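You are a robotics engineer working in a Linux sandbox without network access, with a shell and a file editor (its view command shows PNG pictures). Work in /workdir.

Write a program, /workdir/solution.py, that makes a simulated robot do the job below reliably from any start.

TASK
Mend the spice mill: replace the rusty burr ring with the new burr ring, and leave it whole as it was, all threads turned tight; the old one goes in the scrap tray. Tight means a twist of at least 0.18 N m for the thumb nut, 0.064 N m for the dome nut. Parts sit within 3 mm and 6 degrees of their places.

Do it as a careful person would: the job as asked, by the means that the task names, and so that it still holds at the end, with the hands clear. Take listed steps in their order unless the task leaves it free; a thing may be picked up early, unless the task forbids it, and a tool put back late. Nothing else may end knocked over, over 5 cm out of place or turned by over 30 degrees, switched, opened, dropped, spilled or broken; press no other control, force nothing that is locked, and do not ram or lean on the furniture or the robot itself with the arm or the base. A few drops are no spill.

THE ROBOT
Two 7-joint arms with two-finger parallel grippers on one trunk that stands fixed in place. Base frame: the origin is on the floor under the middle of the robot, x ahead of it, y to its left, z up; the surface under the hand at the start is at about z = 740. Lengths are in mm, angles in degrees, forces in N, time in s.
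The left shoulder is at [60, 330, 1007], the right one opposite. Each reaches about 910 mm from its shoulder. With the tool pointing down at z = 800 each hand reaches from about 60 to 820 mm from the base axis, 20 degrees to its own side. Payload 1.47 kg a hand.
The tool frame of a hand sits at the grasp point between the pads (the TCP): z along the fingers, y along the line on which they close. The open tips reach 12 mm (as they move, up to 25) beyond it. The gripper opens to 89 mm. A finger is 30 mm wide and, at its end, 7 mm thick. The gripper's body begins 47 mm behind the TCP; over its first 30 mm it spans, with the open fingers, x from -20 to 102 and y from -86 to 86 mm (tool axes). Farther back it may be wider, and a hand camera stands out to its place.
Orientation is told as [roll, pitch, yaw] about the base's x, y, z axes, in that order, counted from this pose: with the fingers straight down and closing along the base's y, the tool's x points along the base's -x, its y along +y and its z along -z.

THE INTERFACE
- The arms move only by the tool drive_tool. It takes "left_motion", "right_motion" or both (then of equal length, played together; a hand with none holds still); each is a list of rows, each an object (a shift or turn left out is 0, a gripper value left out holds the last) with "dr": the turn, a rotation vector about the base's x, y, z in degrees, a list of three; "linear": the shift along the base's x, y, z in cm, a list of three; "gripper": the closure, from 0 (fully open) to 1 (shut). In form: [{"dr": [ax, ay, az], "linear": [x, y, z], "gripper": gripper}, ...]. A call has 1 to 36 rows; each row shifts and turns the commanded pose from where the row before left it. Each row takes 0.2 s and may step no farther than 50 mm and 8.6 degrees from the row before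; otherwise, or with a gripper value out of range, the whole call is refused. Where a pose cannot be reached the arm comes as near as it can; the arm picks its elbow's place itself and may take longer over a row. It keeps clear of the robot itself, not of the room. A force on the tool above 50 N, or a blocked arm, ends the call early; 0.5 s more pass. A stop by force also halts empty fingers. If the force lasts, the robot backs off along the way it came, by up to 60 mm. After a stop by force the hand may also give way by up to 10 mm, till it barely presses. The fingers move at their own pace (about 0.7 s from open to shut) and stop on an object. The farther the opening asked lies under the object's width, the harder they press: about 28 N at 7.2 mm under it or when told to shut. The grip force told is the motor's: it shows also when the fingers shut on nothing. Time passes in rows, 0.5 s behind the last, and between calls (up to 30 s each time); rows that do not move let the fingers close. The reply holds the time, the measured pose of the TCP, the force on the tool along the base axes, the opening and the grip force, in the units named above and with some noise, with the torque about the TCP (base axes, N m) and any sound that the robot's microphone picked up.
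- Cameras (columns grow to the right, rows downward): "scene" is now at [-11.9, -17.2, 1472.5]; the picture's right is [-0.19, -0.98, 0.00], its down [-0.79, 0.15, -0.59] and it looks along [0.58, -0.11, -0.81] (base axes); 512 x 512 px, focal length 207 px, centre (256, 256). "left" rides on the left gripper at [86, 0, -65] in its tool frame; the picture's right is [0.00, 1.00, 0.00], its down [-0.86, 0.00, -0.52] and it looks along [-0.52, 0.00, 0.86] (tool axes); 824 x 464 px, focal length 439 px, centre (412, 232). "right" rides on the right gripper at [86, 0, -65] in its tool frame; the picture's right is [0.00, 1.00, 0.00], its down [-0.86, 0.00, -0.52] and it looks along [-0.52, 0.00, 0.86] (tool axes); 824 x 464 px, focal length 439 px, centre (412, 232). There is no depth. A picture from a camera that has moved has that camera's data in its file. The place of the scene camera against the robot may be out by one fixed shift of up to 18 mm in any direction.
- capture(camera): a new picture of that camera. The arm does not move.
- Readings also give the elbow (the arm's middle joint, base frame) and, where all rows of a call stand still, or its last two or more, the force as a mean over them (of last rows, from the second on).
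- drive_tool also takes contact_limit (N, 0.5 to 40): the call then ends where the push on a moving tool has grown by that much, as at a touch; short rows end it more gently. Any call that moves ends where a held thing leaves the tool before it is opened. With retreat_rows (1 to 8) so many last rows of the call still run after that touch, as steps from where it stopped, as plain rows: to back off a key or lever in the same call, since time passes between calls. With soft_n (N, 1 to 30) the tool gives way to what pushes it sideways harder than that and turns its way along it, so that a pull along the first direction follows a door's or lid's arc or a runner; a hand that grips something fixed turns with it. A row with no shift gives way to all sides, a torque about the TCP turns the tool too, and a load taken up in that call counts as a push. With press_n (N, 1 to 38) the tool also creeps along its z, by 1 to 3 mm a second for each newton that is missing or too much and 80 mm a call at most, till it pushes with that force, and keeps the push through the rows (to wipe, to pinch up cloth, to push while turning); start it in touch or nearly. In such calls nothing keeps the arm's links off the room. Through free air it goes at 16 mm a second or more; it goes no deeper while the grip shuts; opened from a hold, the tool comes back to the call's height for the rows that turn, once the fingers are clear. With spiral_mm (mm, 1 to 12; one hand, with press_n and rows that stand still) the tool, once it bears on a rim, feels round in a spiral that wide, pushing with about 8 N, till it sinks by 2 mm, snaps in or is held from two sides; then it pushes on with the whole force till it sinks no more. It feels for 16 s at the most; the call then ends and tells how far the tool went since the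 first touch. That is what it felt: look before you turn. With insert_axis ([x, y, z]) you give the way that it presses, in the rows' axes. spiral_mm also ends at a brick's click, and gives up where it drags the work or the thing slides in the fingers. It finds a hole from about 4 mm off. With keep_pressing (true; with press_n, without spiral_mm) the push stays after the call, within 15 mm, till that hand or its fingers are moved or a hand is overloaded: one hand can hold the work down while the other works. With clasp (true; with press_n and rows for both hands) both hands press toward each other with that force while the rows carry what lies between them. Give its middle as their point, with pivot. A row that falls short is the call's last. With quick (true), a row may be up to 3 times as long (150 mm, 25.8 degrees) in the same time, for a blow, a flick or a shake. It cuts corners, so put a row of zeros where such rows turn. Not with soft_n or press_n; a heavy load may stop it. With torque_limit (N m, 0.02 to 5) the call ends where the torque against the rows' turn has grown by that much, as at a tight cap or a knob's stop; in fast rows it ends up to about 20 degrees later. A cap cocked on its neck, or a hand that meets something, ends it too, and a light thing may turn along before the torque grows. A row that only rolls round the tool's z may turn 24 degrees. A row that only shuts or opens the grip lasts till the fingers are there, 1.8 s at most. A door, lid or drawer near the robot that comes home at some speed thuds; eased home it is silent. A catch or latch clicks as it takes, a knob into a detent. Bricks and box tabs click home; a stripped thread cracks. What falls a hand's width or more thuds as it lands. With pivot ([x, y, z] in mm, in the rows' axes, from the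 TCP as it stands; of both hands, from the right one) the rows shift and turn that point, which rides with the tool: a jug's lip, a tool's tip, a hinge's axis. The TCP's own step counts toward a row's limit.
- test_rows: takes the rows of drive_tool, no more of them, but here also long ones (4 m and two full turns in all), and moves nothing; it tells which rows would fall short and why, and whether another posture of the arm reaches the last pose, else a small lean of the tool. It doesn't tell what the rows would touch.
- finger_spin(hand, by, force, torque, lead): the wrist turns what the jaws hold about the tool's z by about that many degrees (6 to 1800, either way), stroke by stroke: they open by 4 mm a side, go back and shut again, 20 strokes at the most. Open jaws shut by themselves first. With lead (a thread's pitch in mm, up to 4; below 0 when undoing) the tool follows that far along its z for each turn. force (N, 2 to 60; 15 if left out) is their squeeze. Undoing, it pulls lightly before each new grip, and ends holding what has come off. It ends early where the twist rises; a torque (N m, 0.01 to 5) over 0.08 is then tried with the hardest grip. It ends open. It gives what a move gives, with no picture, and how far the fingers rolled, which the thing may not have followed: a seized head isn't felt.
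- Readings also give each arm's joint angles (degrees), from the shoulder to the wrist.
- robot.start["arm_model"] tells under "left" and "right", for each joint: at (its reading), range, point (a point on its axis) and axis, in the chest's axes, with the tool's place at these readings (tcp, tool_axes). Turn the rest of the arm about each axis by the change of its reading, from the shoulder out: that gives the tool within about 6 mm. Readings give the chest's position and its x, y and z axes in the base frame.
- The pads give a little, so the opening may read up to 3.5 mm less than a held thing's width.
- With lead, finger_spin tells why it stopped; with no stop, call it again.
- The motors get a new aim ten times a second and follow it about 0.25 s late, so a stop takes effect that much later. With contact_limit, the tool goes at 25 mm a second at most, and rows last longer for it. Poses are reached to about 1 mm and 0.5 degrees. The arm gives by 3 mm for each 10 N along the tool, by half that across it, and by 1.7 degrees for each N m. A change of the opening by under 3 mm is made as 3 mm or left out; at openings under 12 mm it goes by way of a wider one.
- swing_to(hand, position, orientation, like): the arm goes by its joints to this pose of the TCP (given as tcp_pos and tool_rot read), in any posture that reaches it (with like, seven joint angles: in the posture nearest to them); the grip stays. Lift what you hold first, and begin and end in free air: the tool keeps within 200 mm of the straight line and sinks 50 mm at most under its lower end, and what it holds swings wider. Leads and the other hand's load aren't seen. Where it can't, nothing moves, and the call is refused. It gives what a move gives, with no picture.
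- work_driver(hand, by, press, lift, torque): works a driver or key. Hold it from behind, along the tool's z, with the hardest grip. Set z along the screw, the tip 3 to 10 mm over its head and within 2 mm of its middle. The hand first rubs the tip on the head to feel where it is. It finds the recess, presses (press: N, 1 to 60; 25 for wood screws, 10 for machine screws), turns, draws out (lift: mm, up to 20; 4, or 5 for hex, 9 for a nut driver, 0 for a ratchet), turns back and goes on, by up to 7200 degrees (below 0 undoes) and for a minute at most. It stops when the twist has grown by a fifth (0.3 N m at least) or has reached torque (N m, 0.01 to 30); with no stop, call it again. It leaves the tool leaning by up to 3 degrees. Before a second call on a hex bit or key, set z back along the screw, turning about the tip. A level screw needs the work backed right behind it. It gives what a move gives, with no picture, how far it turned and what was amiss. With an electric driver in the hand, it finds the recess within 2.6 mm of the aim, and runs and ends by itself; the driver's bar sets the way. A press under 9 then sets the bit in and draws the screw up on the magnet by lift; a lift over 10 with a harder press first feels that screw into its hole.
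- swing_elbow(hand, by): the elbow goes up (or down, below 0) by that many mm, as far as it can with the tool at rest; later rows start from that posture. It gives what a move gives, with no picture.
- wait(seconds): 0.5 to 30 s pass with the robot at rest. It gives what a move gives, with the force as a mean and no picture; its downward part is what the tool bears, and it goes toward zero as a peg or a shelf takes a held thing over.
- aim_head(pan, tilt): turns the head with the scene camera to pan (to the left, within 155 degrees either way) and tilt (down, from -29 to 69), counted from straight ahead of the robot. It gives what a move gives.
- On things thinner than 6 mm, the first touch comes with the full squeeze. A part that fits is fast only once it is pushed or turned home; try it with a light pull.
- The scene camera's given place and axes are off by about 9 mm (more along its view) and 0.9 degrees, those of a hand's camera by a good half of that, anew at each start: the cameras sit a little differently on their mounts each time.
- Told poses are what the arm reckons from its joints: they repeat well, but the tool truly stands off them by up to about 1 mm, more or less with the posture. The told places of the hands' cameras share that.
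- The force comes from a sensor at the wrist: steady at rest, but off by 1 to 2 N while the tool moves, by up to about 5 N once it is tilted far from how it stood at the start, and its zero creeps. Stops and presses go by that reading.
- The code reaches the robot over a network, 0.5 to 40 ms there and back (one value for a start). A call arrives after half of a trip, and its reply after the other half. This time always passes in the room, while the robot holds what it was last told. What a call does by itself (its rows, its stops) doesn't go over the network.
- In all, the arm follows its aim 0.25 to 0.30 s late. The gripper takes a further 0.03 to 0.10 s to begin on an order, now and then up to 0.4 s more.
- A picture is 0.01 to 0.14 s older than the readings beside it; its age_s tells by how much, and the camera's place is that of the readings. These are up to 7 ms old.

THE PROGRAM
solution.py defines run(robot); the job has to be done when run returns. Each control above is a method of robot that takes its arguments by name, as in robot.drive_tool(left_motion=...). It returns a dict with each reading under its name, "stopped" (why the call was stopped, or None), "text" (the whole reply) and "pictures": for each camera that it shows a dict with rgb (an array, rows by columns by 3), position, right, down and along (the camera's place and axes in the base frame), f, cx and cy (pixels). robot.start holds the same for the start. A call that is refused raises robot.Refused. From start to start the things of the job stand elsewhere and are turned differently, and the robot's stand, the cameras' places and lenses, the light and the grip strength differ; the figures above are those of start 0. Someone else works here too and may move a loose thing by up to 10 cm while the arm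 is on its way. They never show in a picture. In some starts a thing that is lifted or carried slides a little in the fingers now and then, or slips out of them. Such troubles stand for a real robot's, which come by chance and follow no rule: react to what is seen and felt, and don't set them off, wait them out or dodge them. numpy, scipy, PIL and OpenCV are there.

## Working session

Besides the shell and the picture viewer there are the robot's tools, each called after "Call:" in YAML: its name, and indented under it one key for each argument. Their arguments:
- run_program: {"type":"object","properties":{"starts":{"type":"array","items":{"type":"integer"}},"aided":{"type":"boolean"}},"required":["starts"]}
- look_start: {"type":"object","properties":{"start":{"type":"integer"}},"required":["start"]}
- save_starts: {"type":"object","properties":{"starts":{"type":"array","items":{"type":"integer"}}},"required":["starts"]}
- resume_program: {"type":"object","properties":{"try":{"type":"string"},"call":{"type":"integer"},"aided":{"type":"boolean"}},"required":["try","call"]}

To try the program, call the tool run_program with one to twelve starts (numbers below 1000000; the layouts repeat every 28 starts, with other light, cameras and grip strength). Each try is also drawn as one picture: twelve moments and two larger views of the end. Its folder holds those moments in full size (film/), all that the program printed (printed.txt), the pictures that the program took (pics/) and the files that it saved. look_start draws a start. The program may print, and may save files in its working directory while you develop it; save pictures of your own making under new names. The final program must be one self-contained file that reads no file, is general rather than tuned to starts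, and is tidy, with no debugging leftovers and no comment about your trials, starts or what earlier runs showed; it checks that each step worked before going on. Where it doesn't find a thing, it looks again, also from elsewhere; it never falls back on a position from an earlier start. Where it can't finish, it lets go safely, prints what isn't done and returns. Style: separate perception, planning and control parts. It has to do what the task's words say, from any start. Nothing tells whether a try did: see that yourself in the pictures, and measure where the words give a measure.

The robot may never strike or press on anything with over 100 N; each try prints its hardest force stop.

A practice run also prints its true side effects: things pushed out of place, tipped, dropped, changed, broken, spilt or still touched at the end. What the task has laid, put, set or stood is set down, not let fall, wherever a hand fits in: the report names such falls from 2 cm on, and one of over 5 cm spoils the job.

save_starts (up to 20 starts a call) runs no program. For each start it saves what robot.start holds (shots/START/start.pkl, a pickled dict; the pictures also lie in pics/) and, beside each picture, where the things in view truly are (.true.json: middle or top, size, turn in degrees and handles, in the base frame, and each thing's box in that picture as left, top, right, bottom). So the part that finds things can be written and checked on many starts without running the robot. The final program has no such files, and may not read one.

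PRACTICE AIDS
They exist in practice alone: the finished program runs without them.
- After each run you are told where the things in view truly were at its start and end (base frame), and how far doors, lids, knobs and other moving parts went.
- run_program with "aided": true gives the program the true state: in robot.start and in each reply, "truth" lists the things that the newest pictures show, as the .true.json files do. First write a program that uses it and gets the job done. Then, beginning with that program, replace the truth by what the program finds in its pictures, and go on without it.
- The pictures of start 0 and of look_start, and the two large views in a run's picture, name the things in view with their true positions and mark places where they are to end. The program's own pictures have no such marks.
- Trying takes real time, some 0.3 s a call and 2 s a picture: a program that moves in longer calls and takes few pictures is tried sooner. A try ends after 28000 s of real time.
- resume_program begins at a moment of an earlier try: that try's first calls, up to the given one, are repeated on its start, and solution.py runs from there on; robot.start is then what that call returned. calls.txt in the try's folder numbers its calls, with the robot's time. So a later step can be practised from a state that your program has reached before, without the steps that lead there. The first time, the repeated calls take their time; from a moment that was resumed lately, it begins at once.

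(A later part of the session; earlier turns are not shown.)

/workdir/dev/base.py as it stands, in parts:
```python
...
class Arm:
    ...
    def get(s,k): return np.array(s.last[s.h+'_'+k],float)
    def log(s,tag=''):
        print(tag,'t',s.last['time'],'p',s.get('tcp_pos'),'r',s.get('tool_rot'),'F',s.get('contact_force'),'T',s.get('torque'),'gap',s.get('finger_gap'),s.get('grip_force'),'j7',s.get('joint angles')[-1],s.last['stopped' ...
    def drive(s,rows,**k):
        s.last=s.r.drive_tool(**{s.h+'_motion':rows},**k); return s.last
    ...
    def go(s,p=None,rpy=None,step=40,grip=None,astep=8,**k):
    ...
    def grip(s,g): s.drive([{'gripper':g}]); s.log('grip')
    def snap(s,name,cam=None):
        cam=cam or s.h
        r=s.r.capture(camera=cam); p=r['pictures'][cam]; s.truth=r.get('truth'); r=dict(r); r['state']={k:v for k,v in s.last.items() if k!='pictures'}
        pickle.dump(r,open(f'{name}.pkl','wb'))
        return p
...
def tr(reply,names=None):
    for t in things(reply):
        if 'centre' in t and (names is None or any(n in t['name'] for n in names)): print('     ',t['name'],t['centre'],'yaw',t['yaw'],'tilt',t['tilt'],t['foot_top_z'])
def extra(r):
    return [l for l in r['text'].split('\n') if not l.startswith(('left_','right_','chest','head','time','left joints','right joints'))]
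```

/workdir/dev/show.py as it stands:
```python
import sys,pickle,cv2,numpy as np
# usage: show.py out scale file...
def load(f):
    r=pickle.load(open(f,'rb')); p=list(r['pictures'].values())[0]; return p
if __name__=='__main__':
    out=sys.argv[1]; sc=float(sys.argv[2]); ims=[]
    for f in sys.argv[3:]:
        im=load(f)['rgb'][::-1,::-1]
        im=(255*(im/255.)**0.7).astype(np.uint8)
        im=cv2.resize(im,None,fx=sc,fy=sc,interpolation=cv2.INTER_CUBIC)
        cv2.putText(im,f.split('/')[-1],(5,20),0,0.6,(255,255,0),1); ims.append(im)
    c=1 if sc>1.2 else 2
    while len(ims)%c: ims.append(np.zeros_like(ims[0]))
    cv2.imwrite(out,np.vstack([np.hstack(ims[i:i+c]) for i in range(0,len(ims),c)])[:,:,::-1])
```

View /workdir/dev/v.png

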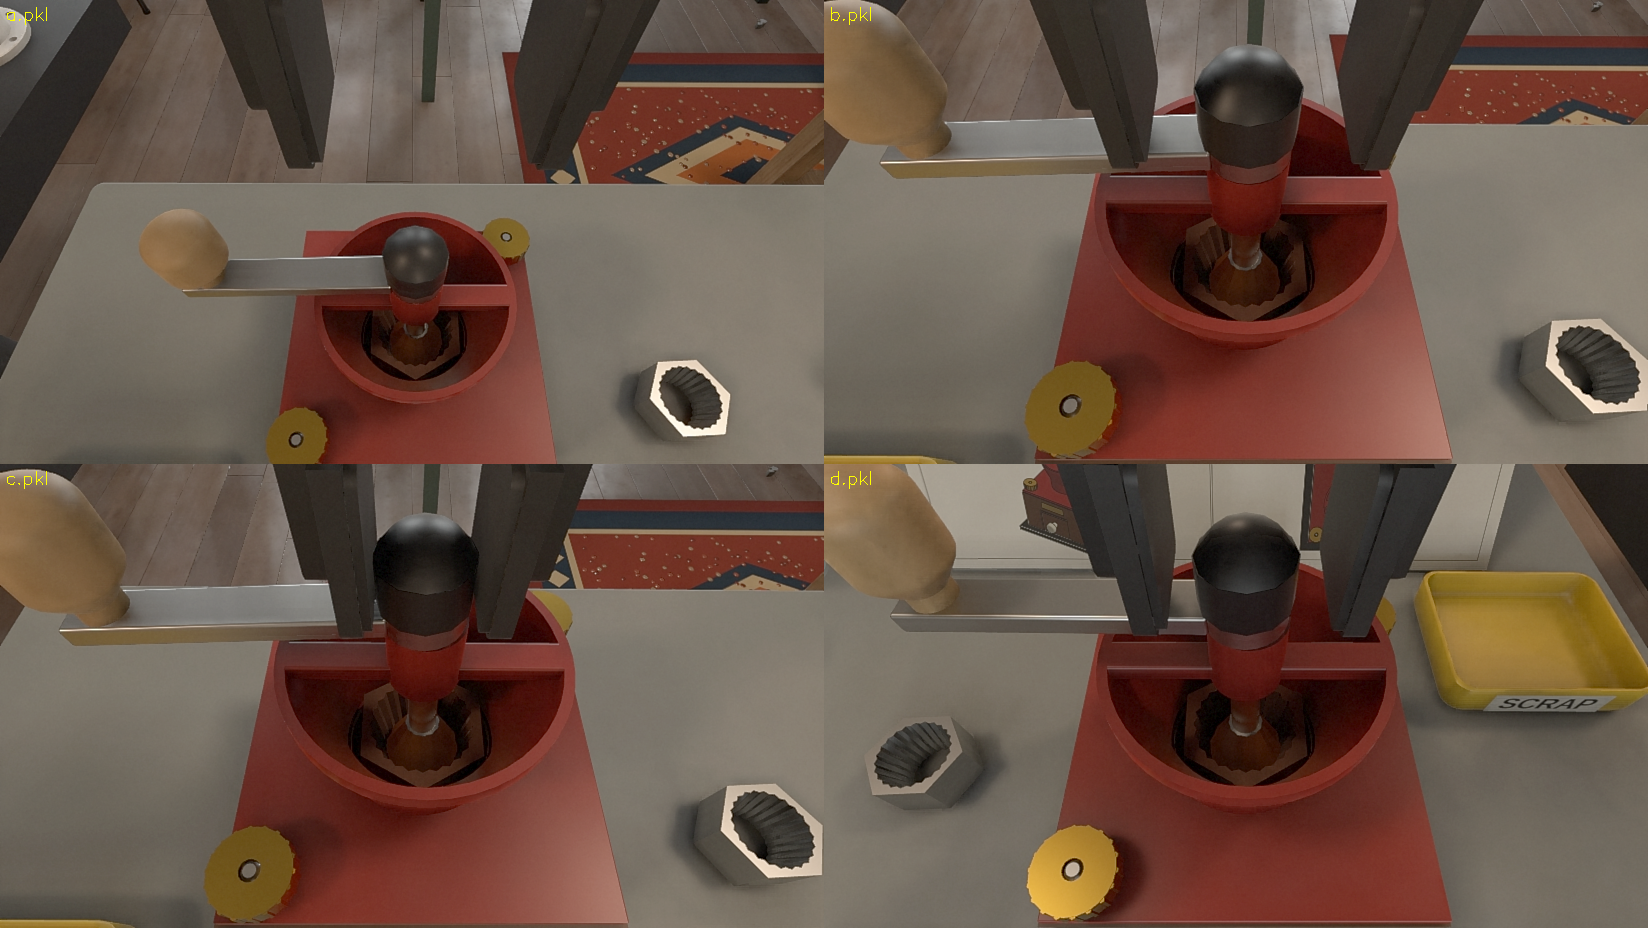

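View /workdir/runs/005_start0/film.png

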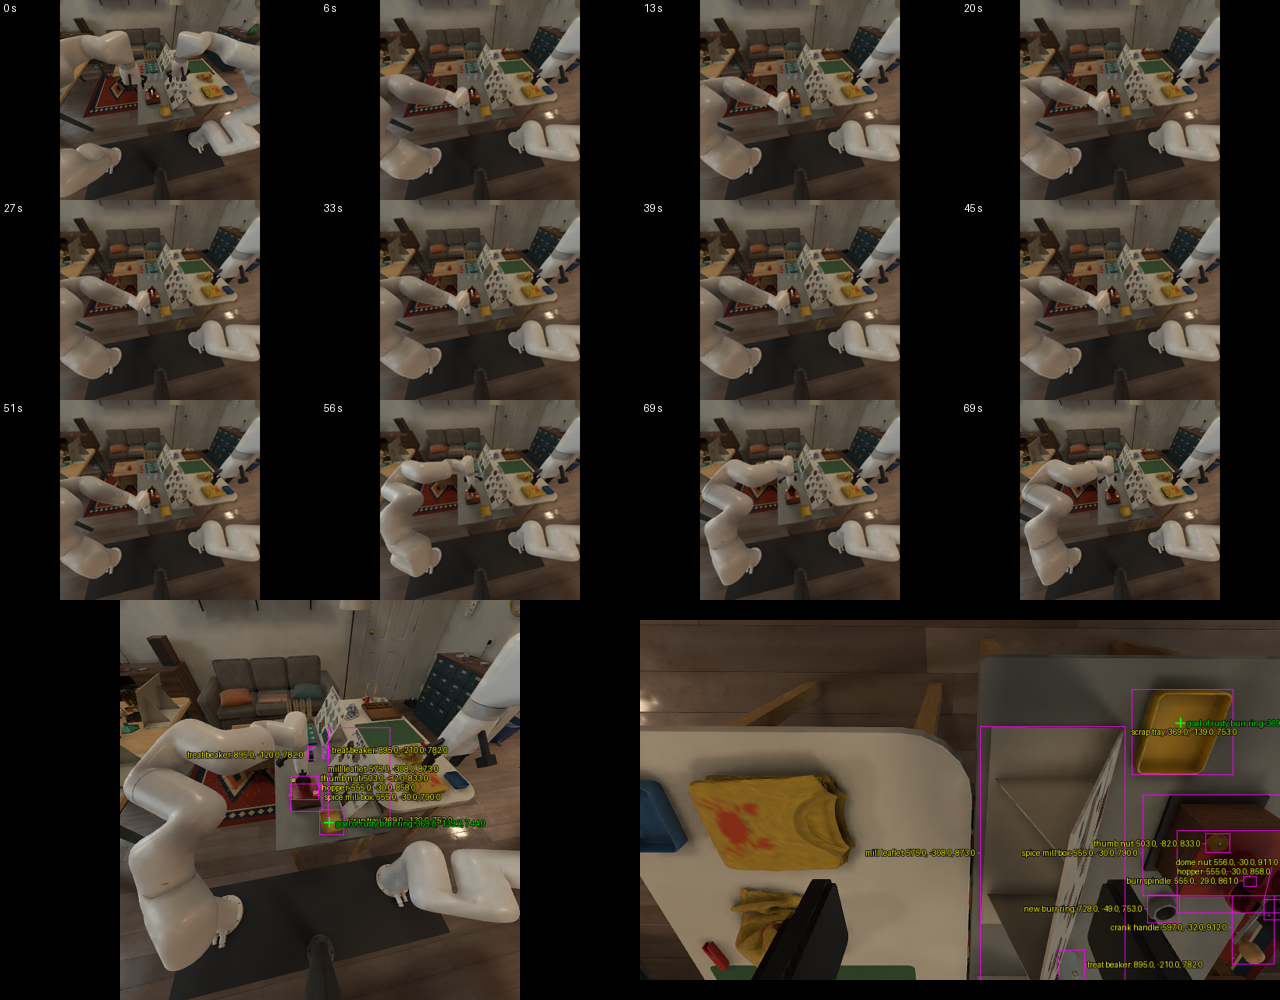

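```bash
cd /workdir; cat > dev/e3.py <<'E'
def run(robot):
    a=Arm(robot); b=Arm(robot,'right')
    m=np.array([555,-30,0.])
    a.go([380,250,1100],[0,0,90])
    b.last=a.last
    b.go(m+[-200,0,1000],[0,-70,0],grip=0.4); b.snap('r0'); print(b.last['text'])
    b.go(m+[-170,0,945]); b.snap('r1')
    b.go(m+[-130,0,932]); b.snap('r2')
    b.go(m+[-95,0,925],contact_limit=5); b.snap('r3')
    b.grip(0.69)
    a.last=b.last
    a.go(m+[0,0,1020],[0,0,90],grip=0.5); a.snap('a')
    a.go(m+[0,0,928]); a.snap('b');b.snap('r4'); a.snap('sc','scene')
    for i in range(4):
        a.last=robot.finger_spin(hand='left',by=-360,lead=-1.5); a.log('spin'); print(extra(a.last)); a.snap('d%d'%i); tr({'truth':a.truth},['dome','crank','spindle'])
        if a.get('grip_force')>5: break
    b.snap('r5')
E
cat dev/base.py dev/e3.py > solution.py
```

```text
(no output)
```

Call:
run_program:
  starts: [0]
  aided: true

```text
start 0: the program ran to its end; ended at 25 s after 19 calls; force stops 0; side effects: spice crank is still touched; spice dome is still touched; picture: runs/006_start0/film.png
truly, at the start (base frame, mm): spice drawer middle [555.0, -5.0, 771.0], turned -180.0 degrees; burr spindle middle [555.0, -30.0, 861.0], turned -180.0 degrees; new burr ring middle [728.0, -49.0, 753.0], turned -87.0 degrees; hopper middle [555.0, -30.0, 858.0], turned -180.0 degrees; crank handle middle [513.0, -30.0, 912.0], turned -180.0 degrees; thumb nut middle [607.0, 22.0, 833.0], turned -180.0 degrees; thumb nut middle [503.0, -82.0, 833.0], turned -180.0 degrees; dome nut middle [555.0, -30.0, 911.0], turned -180.0 degrees; rusty burr ring middle [555.0, -30.0, 823.0], turned -180.0 degrees; scrap tray top [369.0, -139.0, 744.0], turned 180.0 degrees; mill leaflet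 middle [575.0, -308.0, 873.0], turned -180.0 degrees; scrap tray middle [369.0, -139.0, 753.0], turned 180.0 degrees; spice mill box middle [555.0, -30.0, 790.0], turned -180.0 degrees
truly, at the end (base frame, mm): spice drawer middle [555.0, -5.0, 771.0], turned -180.0 degrees; burr spindle middle [555.0, -30.0, 866.0], turned -173.0 degrees; new burr ring middle [728.0, -49.0, 753.0], turned -87.0 degrees; hopper middle [555.0, -30.0, 858.0], turned -180.0 degrees; crank handle middle [514.0, -31.0, 917.0], turned -179.0 degrees; thumb nut middle [607.0, 22.0, 833.0], turned -180.0 degrees; thumb nut middle [503.0, -82.0, 833.0], turned -180.0 degrees; dome nut middle [556.0, -31.0, 916.0], turned 40.0 degrees; rusty burr ring middle [555.0, -30.0, 823.0], turned -180.0 degrees; spice mill box middle [555.0, -30.0, 790.0], turned -180.0 degrees; scrap tray middle [369.0, -139.0, 753.0], turned 180.0 degrees; mill leaflet middle [575.0, -308.0, 873.0], turned -180.0 degrees; treat beaker middle [895.0, -30.0, 782.0], turned -180.0 degrees; treat beaker middle [895.0, -120.0, 782.0], turned -180.0 degrees; treat beaker middle [895.0, -210.0, 782.0], turned -180.0 degrees
go t 3.0 p [ 379.8  249.7 1099.5] r [ 0.   0.2 89.9] F [-0.5  0.   0.1] T [ 0.   -0.06 -0.01] gap 88.8 0.0 j7 -75.6 None
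go t 5.5 p [ 355.2  -29.9 1000.2] r [  0.2 -69.9   0. ] F [ 0.  -0.3  0.5] T [0.01 0.1  0.05] gap 52.8 0.2 j7 -52.0 None
time: 5.5
left_tcp_pos: [380.3, 249.6, 1099.8]
left_tool_rot: [0.0, 0.1, 89.8]
left_contact_force: [-0.2, -0.3, -0.2]
left_torque: [0.05, -0.02, 0.0]
left_finger_gap: 88.8
left_grip_force: 0.1
left_joint angles: [15.2, -28.3, -0.8, 121.8, -0.3, 86.5, -75.8]
left_elbow: [-29.1, 354.9, 1289.9]
right_tcp_pos: [355.2, -29.9, 1000.2]
right_tool_rot: [0.2, -69.9, 0.0]
right_contact_force: [0.0, -0.3, 0.5]
right_torque: [0.01, 0.1, 0.05]
right_finger_gap: 52.8
right_grip_force: 0.2
right_joint angles: [85.0, -21.3, -12.1, 152.6, -88.4, 67.6, -52.0]
right_elbow: [66.0, -389.1, 1299.1]
right joints allow a turn about the tool's z of: [220.0, -120.0]
chest position: [-0.1, 0.1, 1007.1]
chest axes: [[1.0, 0.0, 0.0], [0.0, 1.0, 0.0], [0.0, 0.0, 1.0]]
head pan, tilt: [-10.8, 53.7]
go t 6.5 p [385.4 -31.  944.3] r [  0.3 -70.   -0.2] F [-0.1 -0.1  0.3] T [0.01 0.07 0.04] gap 52.8 0.0 j7 -40.9 None
go t 7.4 p [425.  -30.2 931.8] r [  0.3 -69.9  -0.2] F [ 0.  -0.1  0.3] T [0.   0.07 0.03] gap 52.8 0.1 j7 -38.0 None
go t 9.4 p [460.  -29.9 925.5] r [  0.4 -69.9  -0.3] F [-0.2 -0.2  0.3] T [0.   0.07 0.04] gap 52.8 0.0 j7 -36.1 None
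grip t 10.6 p [460.  -30.  925.4] r [  0.4 -69.9  -0.2] F [-0.3 -0.1  0.3] T [-0.01  0.06  0.02] gap 28.0 0.0 j7 -36.1 None
go t 13.8 p [ 554.7  -29.8 1021.2] r [ 0.1  0.  89.9] F [ 0.   0.1 -0.1] T [-0.02  0.   -0.01] gap 44.8 0.1 j7 -50.9 None
go t 15.7 p [554.8 -31.2 926.5] r [ 0.1  0.  89.9] F [-0.1 -0.1 -0.3] T [ 0.01 -0.02  0.  ] gap 44.8 0.1 j7 -50.1 None
spin t 25.2 p [554.7 -29.4 931.5] r [  0.3   0.1 -50. ] F [-0.4  0.  -2.3] T [ 0.03 -0.09 -0.02] gap 24.0 27.6 j7 159.1 it has come off its thread and is still held
['fingers rolled: -220.0', 'strokes: 2', 'stopped: it has come off its thread and is still held']
      burr spindle [555.0, -30.0, 866.0] yaw -173.0 tilt 1 [814.0, 917.0]
      crank handle [514.0, -31.0, 917.0] yaw -179.0 tilt 2 [896.0, 939.0]
      dome nut [556.0, -31.0, 916.0] yaw 40.0 tilt 1 [906.0, 926.0]
```

```bash
cd /workdir; cat runs/006_start0/calls.txt | tail -8; python3 dev/show.py dev/v.png 1 runs/006_start0/{r0,r1,r2,r3,r4,b,d0,r5}.pkl
```

```text
12 13.8 s capture
13 15.7 s drive_tool
14 15.7 s capture
15 15.8 s capture
16 15.8 s capture
17 25.2 s finger_spin
18 25.2 s capture
19 25.2 s capture
```

View /workdir/dev/v.png

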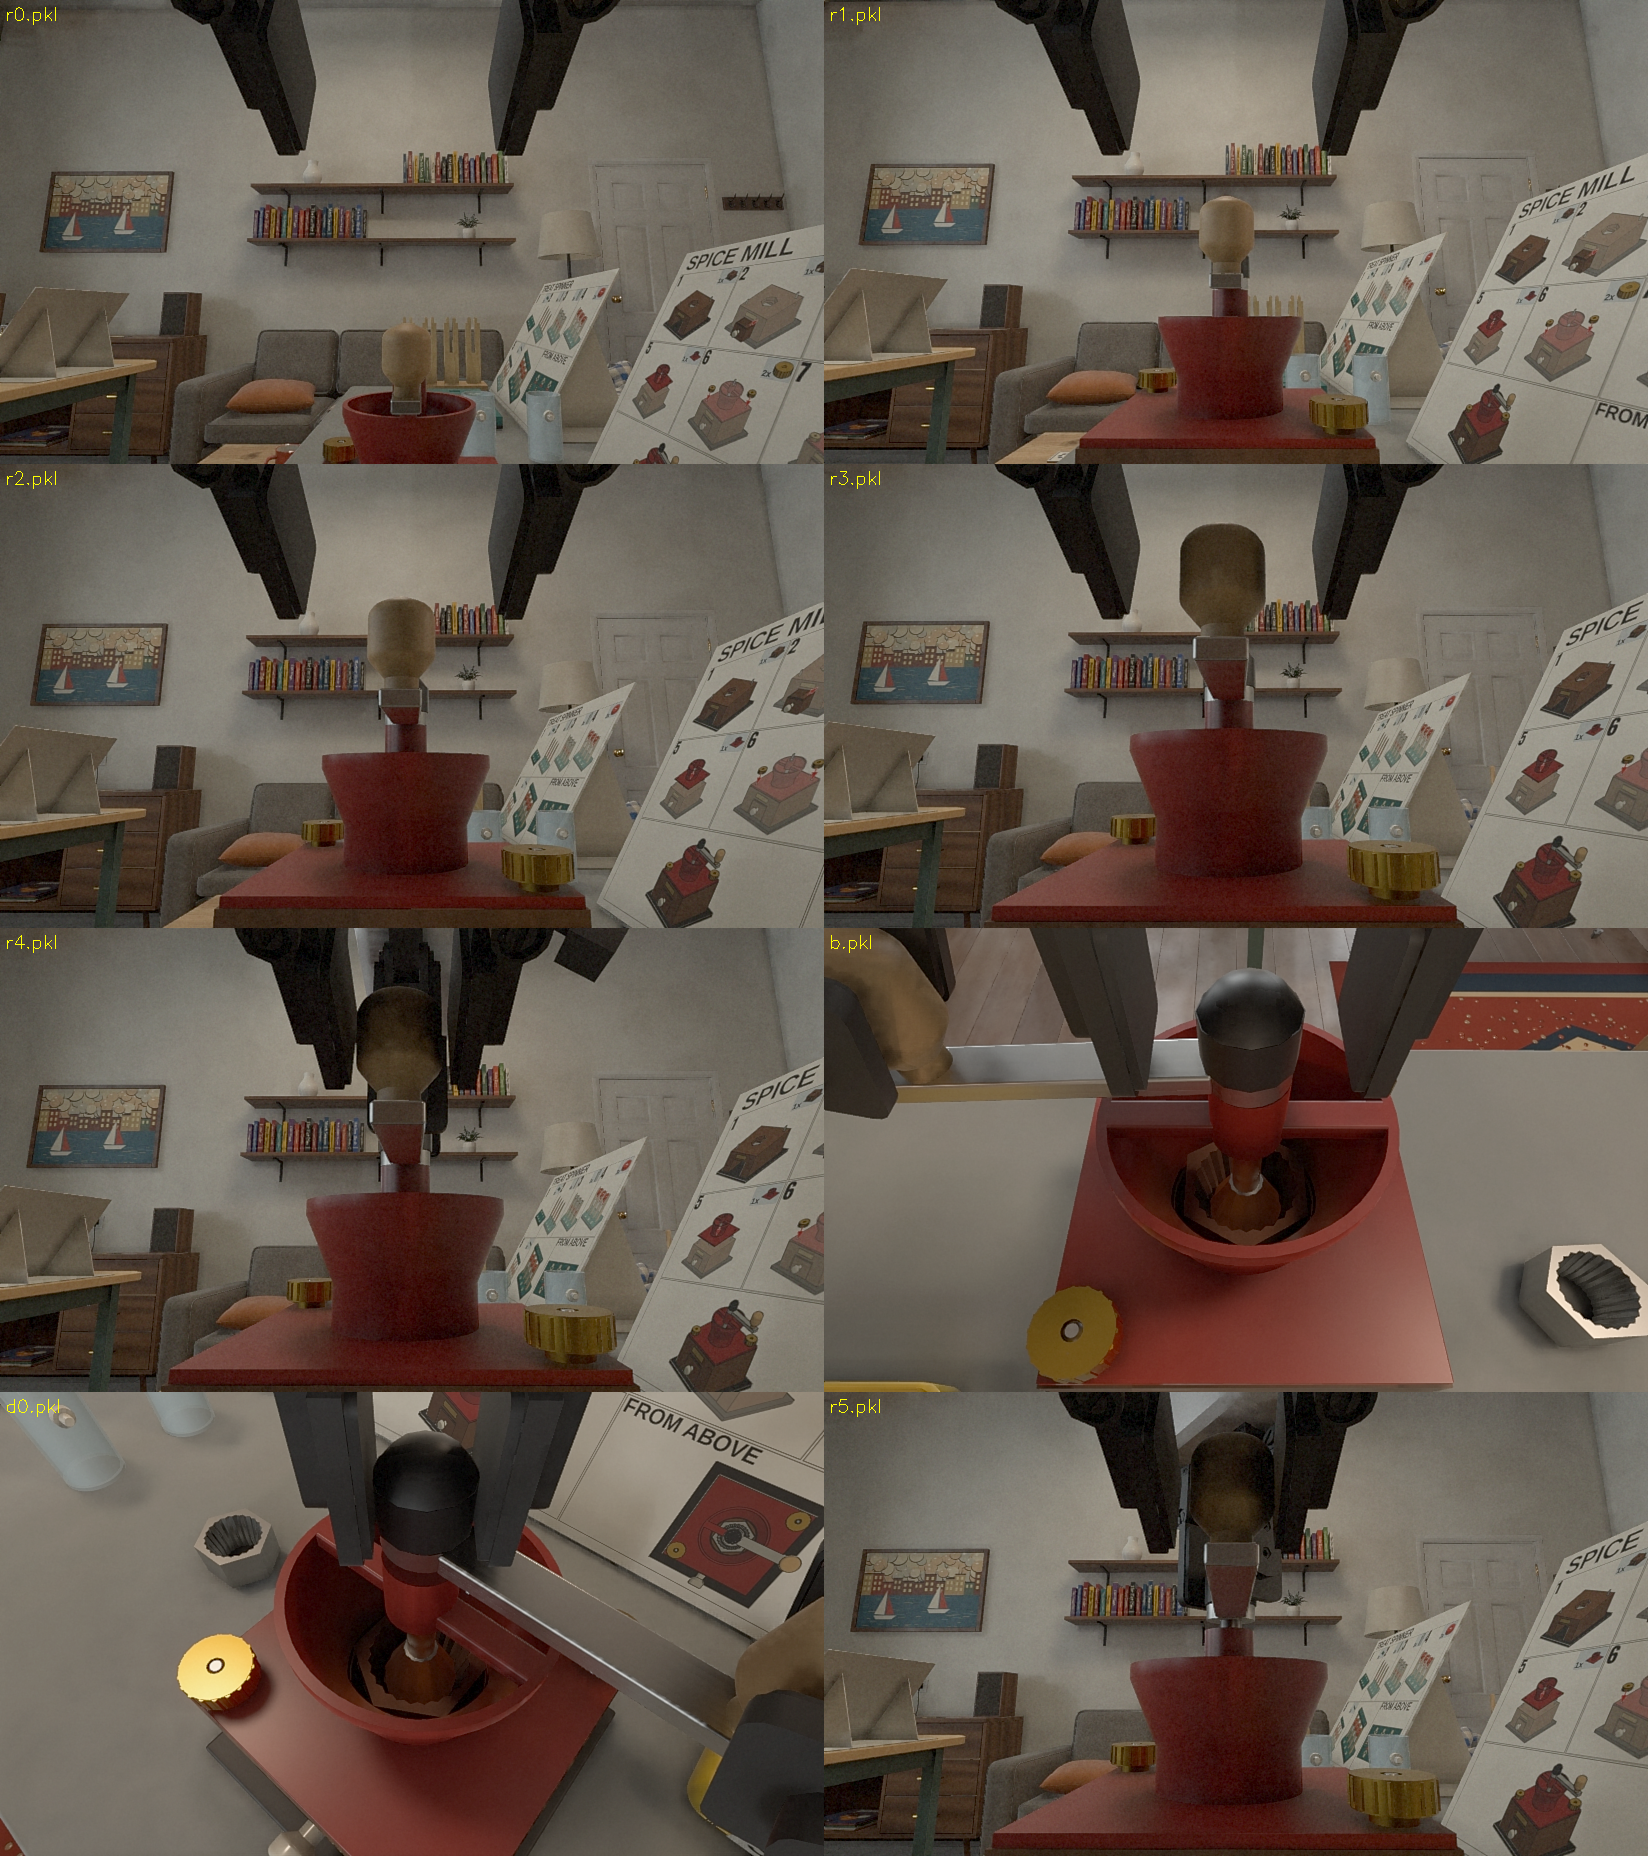

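```bash
cd /workdir; cat > dev/e4.py <<'E'
def turn(a,deg,dz=0,**k):
    n=int(np.ceil(abs(deg)/(8.5 if dz else 20)))
    a.drive([{'dr':[0,0,deg/n],'linear':[0,0,dz/10/n]}]*n,**k); a.rpy[2]+=deg; a.log('turn %g'%deg); 
    e=extra(a.last)
    if e: print(e)
def run(robot):
    r=robot.wait(seconds=0.5); robot.start.update(r)
    a=Arm(robot); b=Arm(robot,'right')
    m=np.array([555,-30,0.])
    a.go(m+[0,0,929],[0,0,30])
    for i in range(10):
        a.grip(0.8)
        turn(a,30); turn(a,150,0.5)
        a.snap('d%d'%i); tr({'truth':a.truth},['dome','crank','spindle'])
        a.drive([{'linear':[0,0,0.1]}]*12,contact_limit=4); a.log('pull'); print(extra(a.last))
        a.snap('e%d'%i); tr({'truth':a.truth},['dome','crank','spindle'])
        t={t['name']:t for t in a.truth if 'centre' in t}
        if t['burr spindle']['centre'][2]<863: break
        a.go(m+[0,0,929+0.5*(i+1)],step=2)
        a.grip(0.6)
        turn(a,-180)
E
cat dev/base.py dev/e4.py > solution.py
```

```text
(no output)
```

Call:
resume_program:
  try: "runs/006_start0"
  call: 16
  aided: true

```text
start 0: the program ran to its end; ended at 168 s after 92 calls; force stops 0; side effects: none; picture: runs/007_start0/film.png
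truly, at the start (base frame, mm): spice drawer middle [555.0, -5.0, 771.0], turned -180.0 degrees; burr spindle middle [555.0, -30.0, 861.0], turned -180.0 degrees; new burr ring middle [728.0, -49.0, 753.0], turned -87.0 degrees; hopper middle [555.0, -30.0, 858.0], turned -180.0 degrees; crank handle middle [513.0, -30.0, 912.0], turned -180.0 degrees; thumb nut middle [607.0, 22.0, 833.0], turned -180.0 degrees; thumb nut middle [503.0, -82.0, 833.0], turned -180.0 degrees; dome nut middle [555.0, -30.0, 911.0], turned -180.0 degrees; rusty burr ring middle [555.0, -30.0, 823.0], turned -180.0 degrees; scrap tray top [369.0, -139.0, 744.0], turned 180.0 degrees; mill leaflet middle [575.0, -308.0, 873.0], turned -180.0 degrees; scrap tray middle [369.0, -139.0, 753.0], turned 180.0 degrees; spice mill box middle [555.0, -30.0, 790.0], turned -180.0 degrees
truly, at the end (base frame, mm): spice drawer middle [555.0, -5.0, 771.0], turned -180.0 degrees; burr spindle middle [555.0, -30.0, 861.0], turned -178.0 degrees; hopper middle [555.0, -30.0, 858.0], turned -180.0 degrees; crank handle middle [509.0, -31.0, 904.0], turned -178.0 degrees; thumb nut middle [607.0, 22.0, 833.0], turned -180.0 degrees; thumb nut middle [503.0, -82.0, 833.0], turned -180.0 degrees; dome nut middle [554.0, -30.0, 916.0], turned 180.0 degrees; rusty burr ring middle [555.0, -30.0, 823.0], turned -179.0 degrees; spice mill box middle [555.0, -30.0, 790.0], turned -180.0 degrees; scrap tray middle [369.0, -139.0, 753.0], turned 180.0 degrees; mill leaflet middle [575.0, -308.0, 873.0], turned -180.0 degrees; treat beaker middle [895.0, -120.0, 782.0], turned -180.0 degrees; treat beaker middle [895.0, -210.0, 782.0], turned -180.0 degrees
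.2 16.9 j7 -79.1 None
turn 150 t 144.6 p [554.7 -29.5 933.4] r [   0.    -0.2 -150.3] F [-0.9 -0.3  0.1] T [ 0.07 -0.12 -0.03] gap 23.2 16.0 j7 63.5 None
      burr spindle [554.0, -30.0, 861.0] yaw -177.0 tilt 1 [810.0, 913.0]
      crank handle [510.0, -31.0, 905.0] yaw -178.0 tilt 15 [873.0, 938.0]
      dome nut [555.0, -30.0, 916.0] yaw 0.0 tilt 1 [905.0, 926.0]
pull t 147.6 p [555.1 -29.9 945.3] r [-1.000e-01 -4.000e-01 -1.503e+02] F [-0.2 -0.3 -2.7] T [ 0.05 -0.05  0.  ] gap 23.2 16.8 j7 63.6 None
[]
      burr spindle [555.0, -30.0, 873.0] yaw -179.0 tilt 1 [822.0, 925.0]
      crank handle [510.0, -31.0, 916.0] yaw -179.0 tilt 17 [882.0, 950.0]
      dome nut [555.0, -30.0, 928.0] yaw 0.0 tilt 1 [917.0, 938.0]
go t 149.4 p [555.1 -29.9 934.1] r [-1.000e-01 -4.000e-01 -1.503e+02] F [-0.3 -0.2 -1.9] T [ 0.04 -0.03  0.  ] gap 23.2 16.3 j7 63.5 None
grip t 150.3 p [555.3 -30.1 933.5] r [-1.000e-01 -4.000e-01 -1.503e+02] F [ 0.  -0.4 -0.4] T [0.05 0.   0.  ] gap 35.5 0.1 j7 63.5 None
turn -180 t 152.7 p [555.1 -30.  933. ] r [-0.1  0.  29.7] F [ 0.2 -0.3 -0.4] T [0.05 0.02 0.  ] gap 35.5 0.1 j7 -107.4 None
grip t 154.4 p [555.1 -29.9 934. ] r [-0.2  0.  29.8] F [-0.1 -0.4 -0.5] T [ 0.07 -0.01  0.  ] gap 23.2 16.6 j7 -107.4 None
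turn 30 t 155.4 p [554.9 -29.7 933.9] r [-0.1  0.  59.7] F [-1.  -1.  -0.2] T [ 0.04 -0.01 -0.02] gap 23.2 16.8 j7 -79.0 None
turn 150 t 159.5 p [554.9 -29.6 933.8] r [ 0.000e+00 -1.000e-01 -1.504e+02] F [-0.2 -0.5 -0.2] T [ 0.07  0.01 -0.01] gap 23.2 16.5 j7 63.7 None
      burr spindle [555.0, -30.0, 861.0] yaw -176.0 tilt 1 [810.0, 913.0]
      crank handle [511.0, -31.0, 905.0] yaw -177.0 tilt 15 [872.0, 938.0]
      dome nut [555.0, -29.0, 916.0] yaw 180.0 tilt 1 [906.0, 926.0]
pull t 162.5 p [555.  -30.  945.6] r [ 0.000e+00 -1.000e-01 -1.505e+02] F [ 0.1 -0.3 -2.4] T [ 0.04 -0.03 -0.01] gap 23.2 16.3 j7 63.6 None
[]
      burr spindle [555.0, -30.0, 873.0] yaw -178.0 tilt 0 [822.0, 924.0]
      crank handle [511.0, -31.0, 915.0] yaw -178.0 tilt 17 [881.0, 949.0]
      dome nut [555.0, -30.0, 927.0] yaw 179.0 tilt 1 [917.0, 938.0]
go t 164.3 p [555.2 -29.9 934.7] r [ 0.000e+00 -1.000e-01 -1.505e+02] F [-0.3 -0.3 -1.1] T [ 0.07 -0.02  0.  ] gap 23.2 16.1 j7 63.6 None
grip t 165.2 p [555.3 -29.9 934.8] r [ 0.000e+00 -1.000e-01 -1.505e+02] F [ 0.1 -0.1 -0.2] T [0.01 0.01 0.  ] gap 35.5 0.1 j7 63.6 None
turn -180 t 167.6 p [555.5 -29.9 934.3] r [-0.3 -0.3 29.4] F [ 0.1 -0.4 -0.3] T [0.06 0.02 0.  ] gap 35.5 0.1 j7 -107.5 None
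```

```bash
cd /workdir; grep -E "turn 30|dome|crank|pull|spindle" runs/007_start0/printed.txt | cut -c1-150 | head -75; python3 dev/show.py dev/v.png 1 runs/007_start0/{d2,d4,d9,e9}.pkl
```

```text
turn 30 t 21.6 p [554.7 -29.9 929.2] r [-0.1  0.  60.2] F [-0.3 -0.1  0.2] T [ 0.03 -0.07 -0.06] gap 23.2 16.3 j7 -78.1 None
      burr spindle [555.0, -30.0, 861.0] yaw -171.0 tilt 1 [810.0, 912.0]
      crank handle [514.0, -31.0, 913.0] yaw -179.0 tilt 2 [891.0, 935.0]
      dome nut [555.0, -30.0, 911.0] yaw 0.0 tilt 1 [901.0, 921.0]
pull t 28.9 p [555.4 -30.1 940.9] r [-1.000e-01 -3.000e-01 -1.501e+02] F [-0.3  0.  -2.3] T [ 0.03 -0.09 -0.02] gap 23.2 16.6 j7 64.1 None
      burr spindle [555.0, -30.0, 873.0] yaw -173.0 tilt 1 [821.0, 924.0]
      crank handle [513.0, -31.0, 924.0] yaw -179.0 tilt 3 [901.0, 947.0]
      dome nut [555.0, -30.0, 923.0] yaw 0.0 tilt 1 [913.0, 933.0]
turn 30 t 36.5 p [554.3 -30.4 929.7] r [-0.4 -0.2 60.2] F [-0.3  0.  -0.1] T [ 0.01 -0.07 -0.02] gap 23.2 15.9 j7 -77.9 None
      burr spindle [554.0, -30.0, 861.0] yaw -175.0 tilt 0 [810.0, 912.0]
      crank handle [512.0, -31.0, 911.0] yaw -178.0 tilt 5 [887.0, 935.0]
      dome nut [555.0, -30.0, 912.0] yaw 180.0 tilt 0 [902.0, 922.0]
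pull t 43.6 p [554.5 -30.  941.6] r [ 1.000e-01  0.000e+00 -1.501e+02] F [-0.3  0.  -2.3] T [-0.01 -0.08  0.  ] gap 23.2 16.6 j7 64.3 None
      burr spindle [554.0, -30.0, 873.0] yaw -175.0 tilt 0 [822.0, 924.0]
      crank handle [512.0, -31.0, 922.0] yaw -178.0 tilt 5 [898.0, 947.0]
      dome nut [555.0, -30.0, 924.0] yaw 180.0 tilt 0 [914.0, 934.0]
turn 30 t 51.1 p [555.  -30.2 930.5] r [ 0.   0.1 60. ] F [-0.6  0.6  0.2] T [ 0.01 -0.06 -0.01] gap 23.2 16.5 j7 -78.3 None
      burr spindle [555.0, -30.0, 861.0] yaw -173.0 tilt 0 [810.0, 912.0]
      crank handle [512.0, -31.0, 911.0] yaw -178.0 tilt 6 [885.0, 936.0]
      dome nut [555.0, -30.0, 912.0] yaw -1.0 tilt 1 [902.0, 923.0]
pull t 58.3 p [555.  -29.9 942.9] r [ 0.000e+00 -1.000e-01 -1.499e+02] F [-0.2  0.2 -2.5] T [ 0.02 -0.05 -0.01] gap 23.2 16.4 j7 64.4 None
      burr spindle [555.0, -30.0, 873.0] yaw -175.0 tilt 0 [822.0, 925.0]
      crank handle [512.0, -31.0, 921.0] yaw -178.0 tilt 8 [895.0, 948.0]
      dome nut [555.0, -30.0, 925.0] yaw -1.0 tilt 0 [914.0, 935.0]
turn 30 t 66.2 p [554.8 -30.2 929.7] r [-0.2 -0.2 60. ] F [-0.1  0.  -0.2] T [ 0.03 -0.04  0.  ] gap 23.2 16.7 j7 -78.1 None
      burr spindle [555.0, -30.0, 861.0] yaw -174.0 tilt 0 [810.0, 912.0]
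      crank handle [512.0, -31.0, 910.0] yaw -179.0 tilt 7 [884.0, 936.0]
      dome nut [555.0, -30.0, 913.0] yaw 179.0 tilt 0 [903.0, 923.0]
pull t 73.3 p [555.1 -30.3 942.3] r [ 0.0e+00  1.0e-01 -1.5e+02] F [-0.3  0.  -2.4] T [ 0.02 -0.09 -0.01] gap 23.2 16.7 j7 64.5 None
      burr spindle [555.0, -30.0, 874.0] yaw -177.0 tilt 0 [823.0, 925.0]
      crank handle [511.0, -31.0, 920.0] yaw -179.0 tilt 10 [892.0, 949.0]
      dome nut [555.0, -30.0, 925.0] yaw 179.0 tilt 0 [915.0, 935.0]
turn 30 t 81.1 p [554.9 -29.4 930.9] r [-0.1 -0.3 59.9] F [-0.6  0.1 -0.3] T [ 0.03 -0.07 -0.01] gap 23.2 16.6 j7 -78.2 None
      burr spindle [555.0, -30.0, 861.0] yaw -175.0 tilt 0 [810.0, 913.0]
      crank handle [512.0, -31.0, 909.0] yaw -178.0 tilt 9 [881.0, 937.0]
      dome nut [555.0, -29.0, 914.0] yaw -2.0 tilt 1 [903.0, 924.0]
pull t 88.2 p [554.8 -29.2 942.1] r [ 1.000e-01 -1.000e-01 -1.501e+02] F [-0.3 -0.1 -2.4] T [ 0.04 -0.09 -0.01] gap 23.2 16.8 j7 63.4 None
      burr spindle [555.0, -29.0, 873.0] yaw -177.0 tilt 0 [821.0, 924.0]
      crank handle [511.0, -31.0, 918.0] yaw -178.0 tilt 11 [888.0, 948.0]
      dome nut [555.0, -29.0, 925.0] yaw -2.0 tilt 0 [915.0, 935.0]
turn 30 t 95.7 p [555.1 -29.7 931.8] r [ 0.  -0.1 60.2] F [-0.4  0.1 -0.3] T [ 0.05 -0.04 -0.02] gap 23.2 16.5 j7 -78.0 None
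      burr spindle [555.0, -30.0, 861.0] yaw -176.0 tilt 1 [810.0, 913.0]
      crank handle [512.0, -31.0, 908.0] yaw -178.0 tilt 10 [879.0, 937.0]
      dome nut [555.0, -29.0, 914.0] yaw 178.0 tilt 1 [904.0, 924.0]
pull t 102.9 p [555.1 -29.8 943.8] r [ 1.000e-01 -1.000e-01 -1.501e+02] F [-0.1 -0.2 -2.6] T [ 0.08 -0.04 -0.01] gap 23.2 16.3 j7 63.6 None
      burr spindle [555.0, -30.0, 873.0] yaw -178.0 tilt 0 [822.0, 924.0]
      crank handle [511.0, -31.0, 917.0] yaw -178.0 tilt 13 [886.0, 949.0]
      dome nut [556.0, -30.0, 926.0] yaw 178.0 tilt 0 [916.0, 936.0]
turn 30 t 110.6 p [555.2 -29.9 931.4] r [-0.1 -0.2 60.1] F [-0.1  0.7 -0.4] T [ 0.14  0.03 -0.02] gap 23.2 16.4 j7 -77.9 None
      burr spindle [555.0, -30.0, 861.0] yaw -176.0 tilt 1 [810.0, 913.0]
      crank handle [512.0, -31.0, 908.0] yaw -178.0 tilt 11 [878.0, 937.0]
      dome nut [556.0, -30.0, 914.0] yaw -2.0 tilt 1 [904.0, 925.0]
pull t 117.7 p [554.8 -29.6 944. ] r [   0.     0.  -150.2] F [-0.1 -0.5 -2.5] T [ 0.08 -0.05 -0.01] gap 23.2 16.5 j7 63.6 None
      burr spindle [555.0, -30.0, 873.0] yaw -178.0 tilt 1 [822.0, 925.0]
      crank handle [511.0, -31.0, 916.0] yaw -178.0 tilt 15 [884.0, 949.0]
      dome nut [555.0, -29.0, 927.0] yaw -2.0 tilt 1 [916.0, 937.0]
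turn 30 t 125.5 p [555.2 -30.3 931.9] r [ 0.  -0.3 60.1] F [-0.8  1.7 -0.1] T [ 0.02 -0.03 -0.02] gap 23.2 16.4 j7 -77.8 None
      burr spindle [555.0, -30.0, 861.0] yaw -177.0 tilt 0 [810.0, 912.0]
      crank handle [511.0, -31.0, 907.0] yaw -178.0 tilt 13 [875.0, 938.0]
      dome nut [555.0, -30.0, 915.0] yaw 179.0 tilt 0 [905.0, 925.0]
pull t 132.6 p [554.7 -30.3 943.8] r [   0.     0.  -150.4] F [-0.2  0.1 -2.9] T [ 0.08 -0.01 -0.01] gap 23.2 16.6 j7 63.6 None
      burr spindle [555.0, -30.0, 873.0] yaw -179.0 tilt 0 [821.0, 924.0]
      crank handle [510.0, -31.0, 915.0] yaw -178.0 tilt 17 [881.0, 949.0]
      dome nut [555.0, -30.0, 926.0] yaw 179.0 tilt 0 [916.0, 936.0]
turn 30 t 140.5 p [554.6 -29.6 933.3] r [-0.2  0.  59.8] F [-0.3  0.2 -0.4] T [ 0.05  0.04 -0.02] gap 23.2 16.9 j7 -79.1 None
      burr spindle [554.0, -30.0, 861.0] yaw -177.0 tilt 1 [810.0, 913.0]
      crank handle [510.0, -31.0, 905.0] yaw -178.0 tilt 15 [873.0, 938.0]
      dome nut [555.0, -30.0, 916.0] yaw 0.0 tilt 1 [905.0, 926.0]
pull t 147.6 p [555.1 -29.9 945.3] r [-1.000e-01 -4.000e-01 -1.503e+02] F [-0.2 -0.3 -2.7] T [ 0.05 -0.05  0.  ] gap 23.2 16.8 j7 63.6 None
      burr spindle [555.0, -30.0, 873.0] yaw -179.0 tilt 1 [822.0, 925.0]
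      crank handle [510.0, -31.0, 916.0] yaw -179.0 tilt 17 [882.0, 950.0]
      dome nut [555.0, -30.0, 928.0] yaw 0.0 tilt 1 [917.0, 938.0]
turn 30 t 155.4 p [554.9 -29.7 933.9] r [-0.1  0.  59.7] F [-1.  -1.  -0.2] T [ 0.04 -0.01 -0.02] gap 23.2 16.8 j7 -79.0 None
      burr spindle [555.0, -30.0, 861.0] yaw -176.0 tilt 1 [810.0, 913.0]
      crank handle [511.0, -31.0, 905.0] yaw -177.0 tilt 15 [872.0, 938.0]
```

View /workdir/dev/v.png

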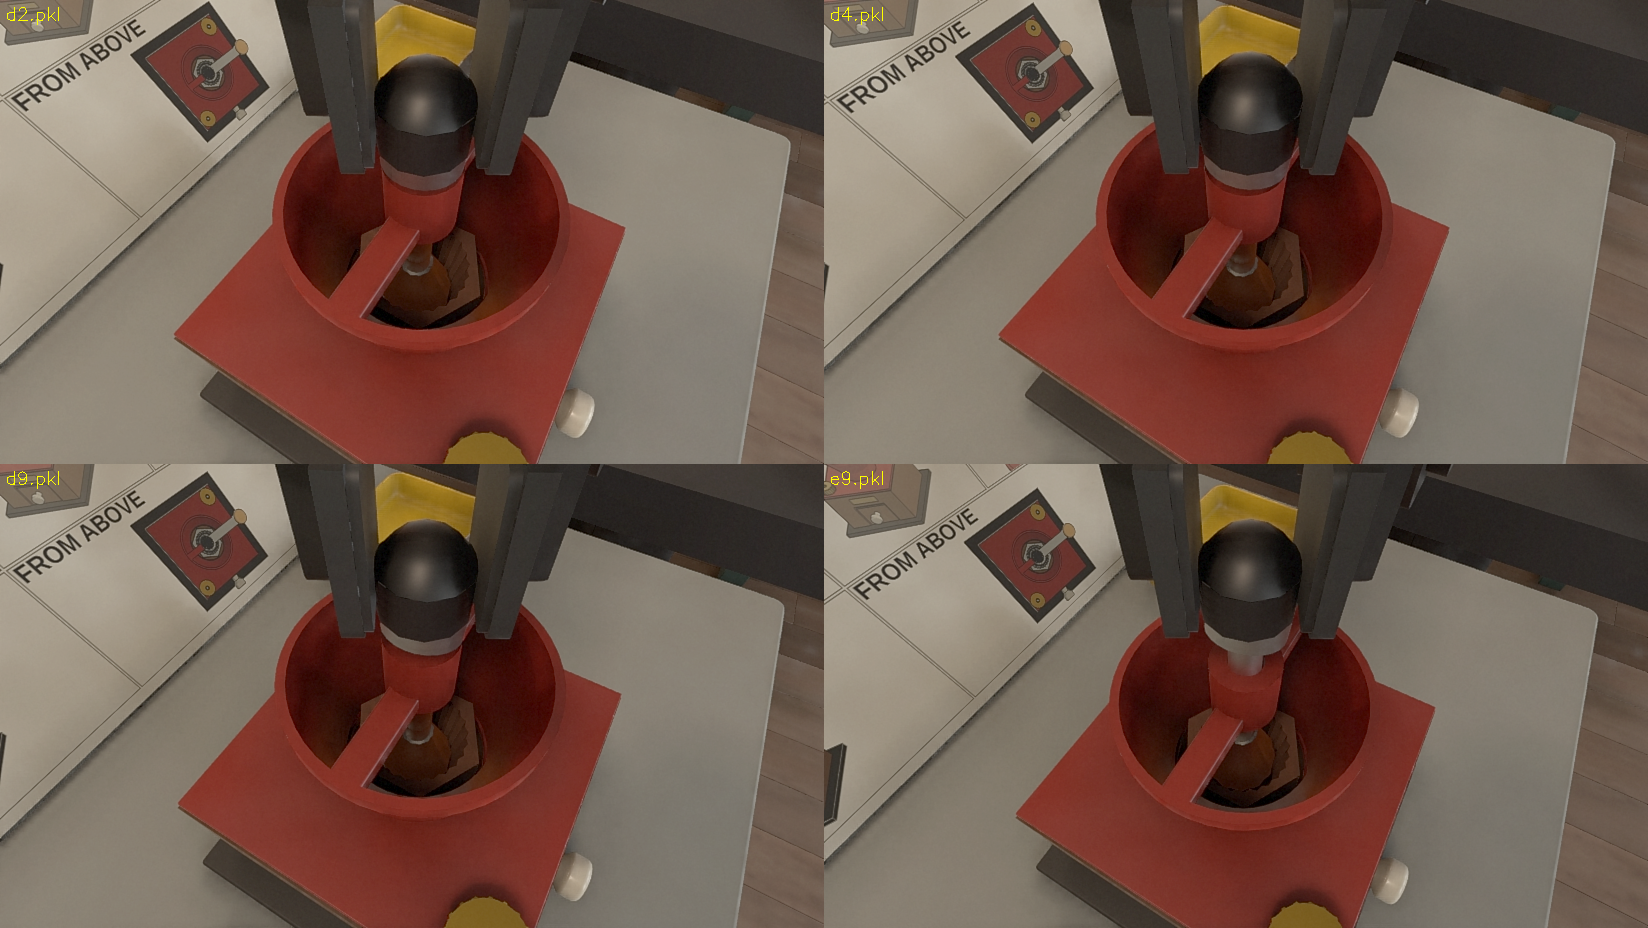

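```bash
cd /workdir; cat >> dev/base.py <<'E'
def turn(a,deg,dz=0,quiet=False,**k):
    n=int(np.ceil(abs(deg)/(8.5 if dz else 20)))
    a.drive([{'dr':[0,0,deg/n],'linear':[0,0,dz/10/n]}]*n,**k); a.rpy[2]+=deg
    if not quiet: a.log('turn %g'%deg); 
    e=extra(a.last)
    if e: print(e)
def tt(a,name):
    return [t for t in a.truth if t['name']==name and 'centre' in t]
np.set_printoptions(suppress=True,precision=2)
def begin(robot):
    r=robot.wait(seconds=0.5); robot.start.update(r)
    return Arm(robot),Arm(robot,'right')
E
cat > dev/e5.py <<'E'
def run(robot):
    a,b=begin(robot)
    m=np.array([555,-30,0.])
    b.grip(0.8); a.last=b.last
    a.go(m+[0,0,929],[0,0,30])
    for i in range(14):
        a.grip(0.8)
        turn(a,270,quiet=True)
        a.log('turned'); b.last=a.last; b.log('   holder')
        if i>=5:
            a.drive([{'linear':[0,0,0.1]}]*5,contact_limit=4); a.log('pull'); 
            a.snap('e%d'%i); tr({'truth':a.truth},['dome','crank','spindle'])
            if tt(a,'burr spindle')[0]['centre'][2]<863: break
        a.go(m+[0,0,929+0.75*(i+1)],step=2)
        a.grip(0.6)
        turn(a,-270,quiet=True)
    a.go(m+[0,0,960],step=3);a.snap('f'); tr({'truth':a.truth},['dome','crank','spindle'])
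    a.go(m+[0,0,1000],[0,0,90])
    a.go(m+[0,120,1000]);a.go(m+[0,120,790]); a.go(m+[0,120,755],contact_limit=3,step=2); a.grip(0.5); a.go(m+[0,120,800]);a.snap('g'); a.go(m+[0,120,1000])
    for y in (90,180):
        a.go(m+[0,0,950],[0,0,y]); a.snap('h%d'%y)
    a.go(m+[30,0,1050],[0,0,180])
    b.last=a.last
    b.go(b.get('tcp_pos')+[0,0,30],step=2,contact_limit=5); b.snap('i'); a.snap('j');tr({'truth':a.truth},['dome','crank','spindle'])
E
cat dev/base.py dev/e5.py > solution.py
```

```text
(no output)
```

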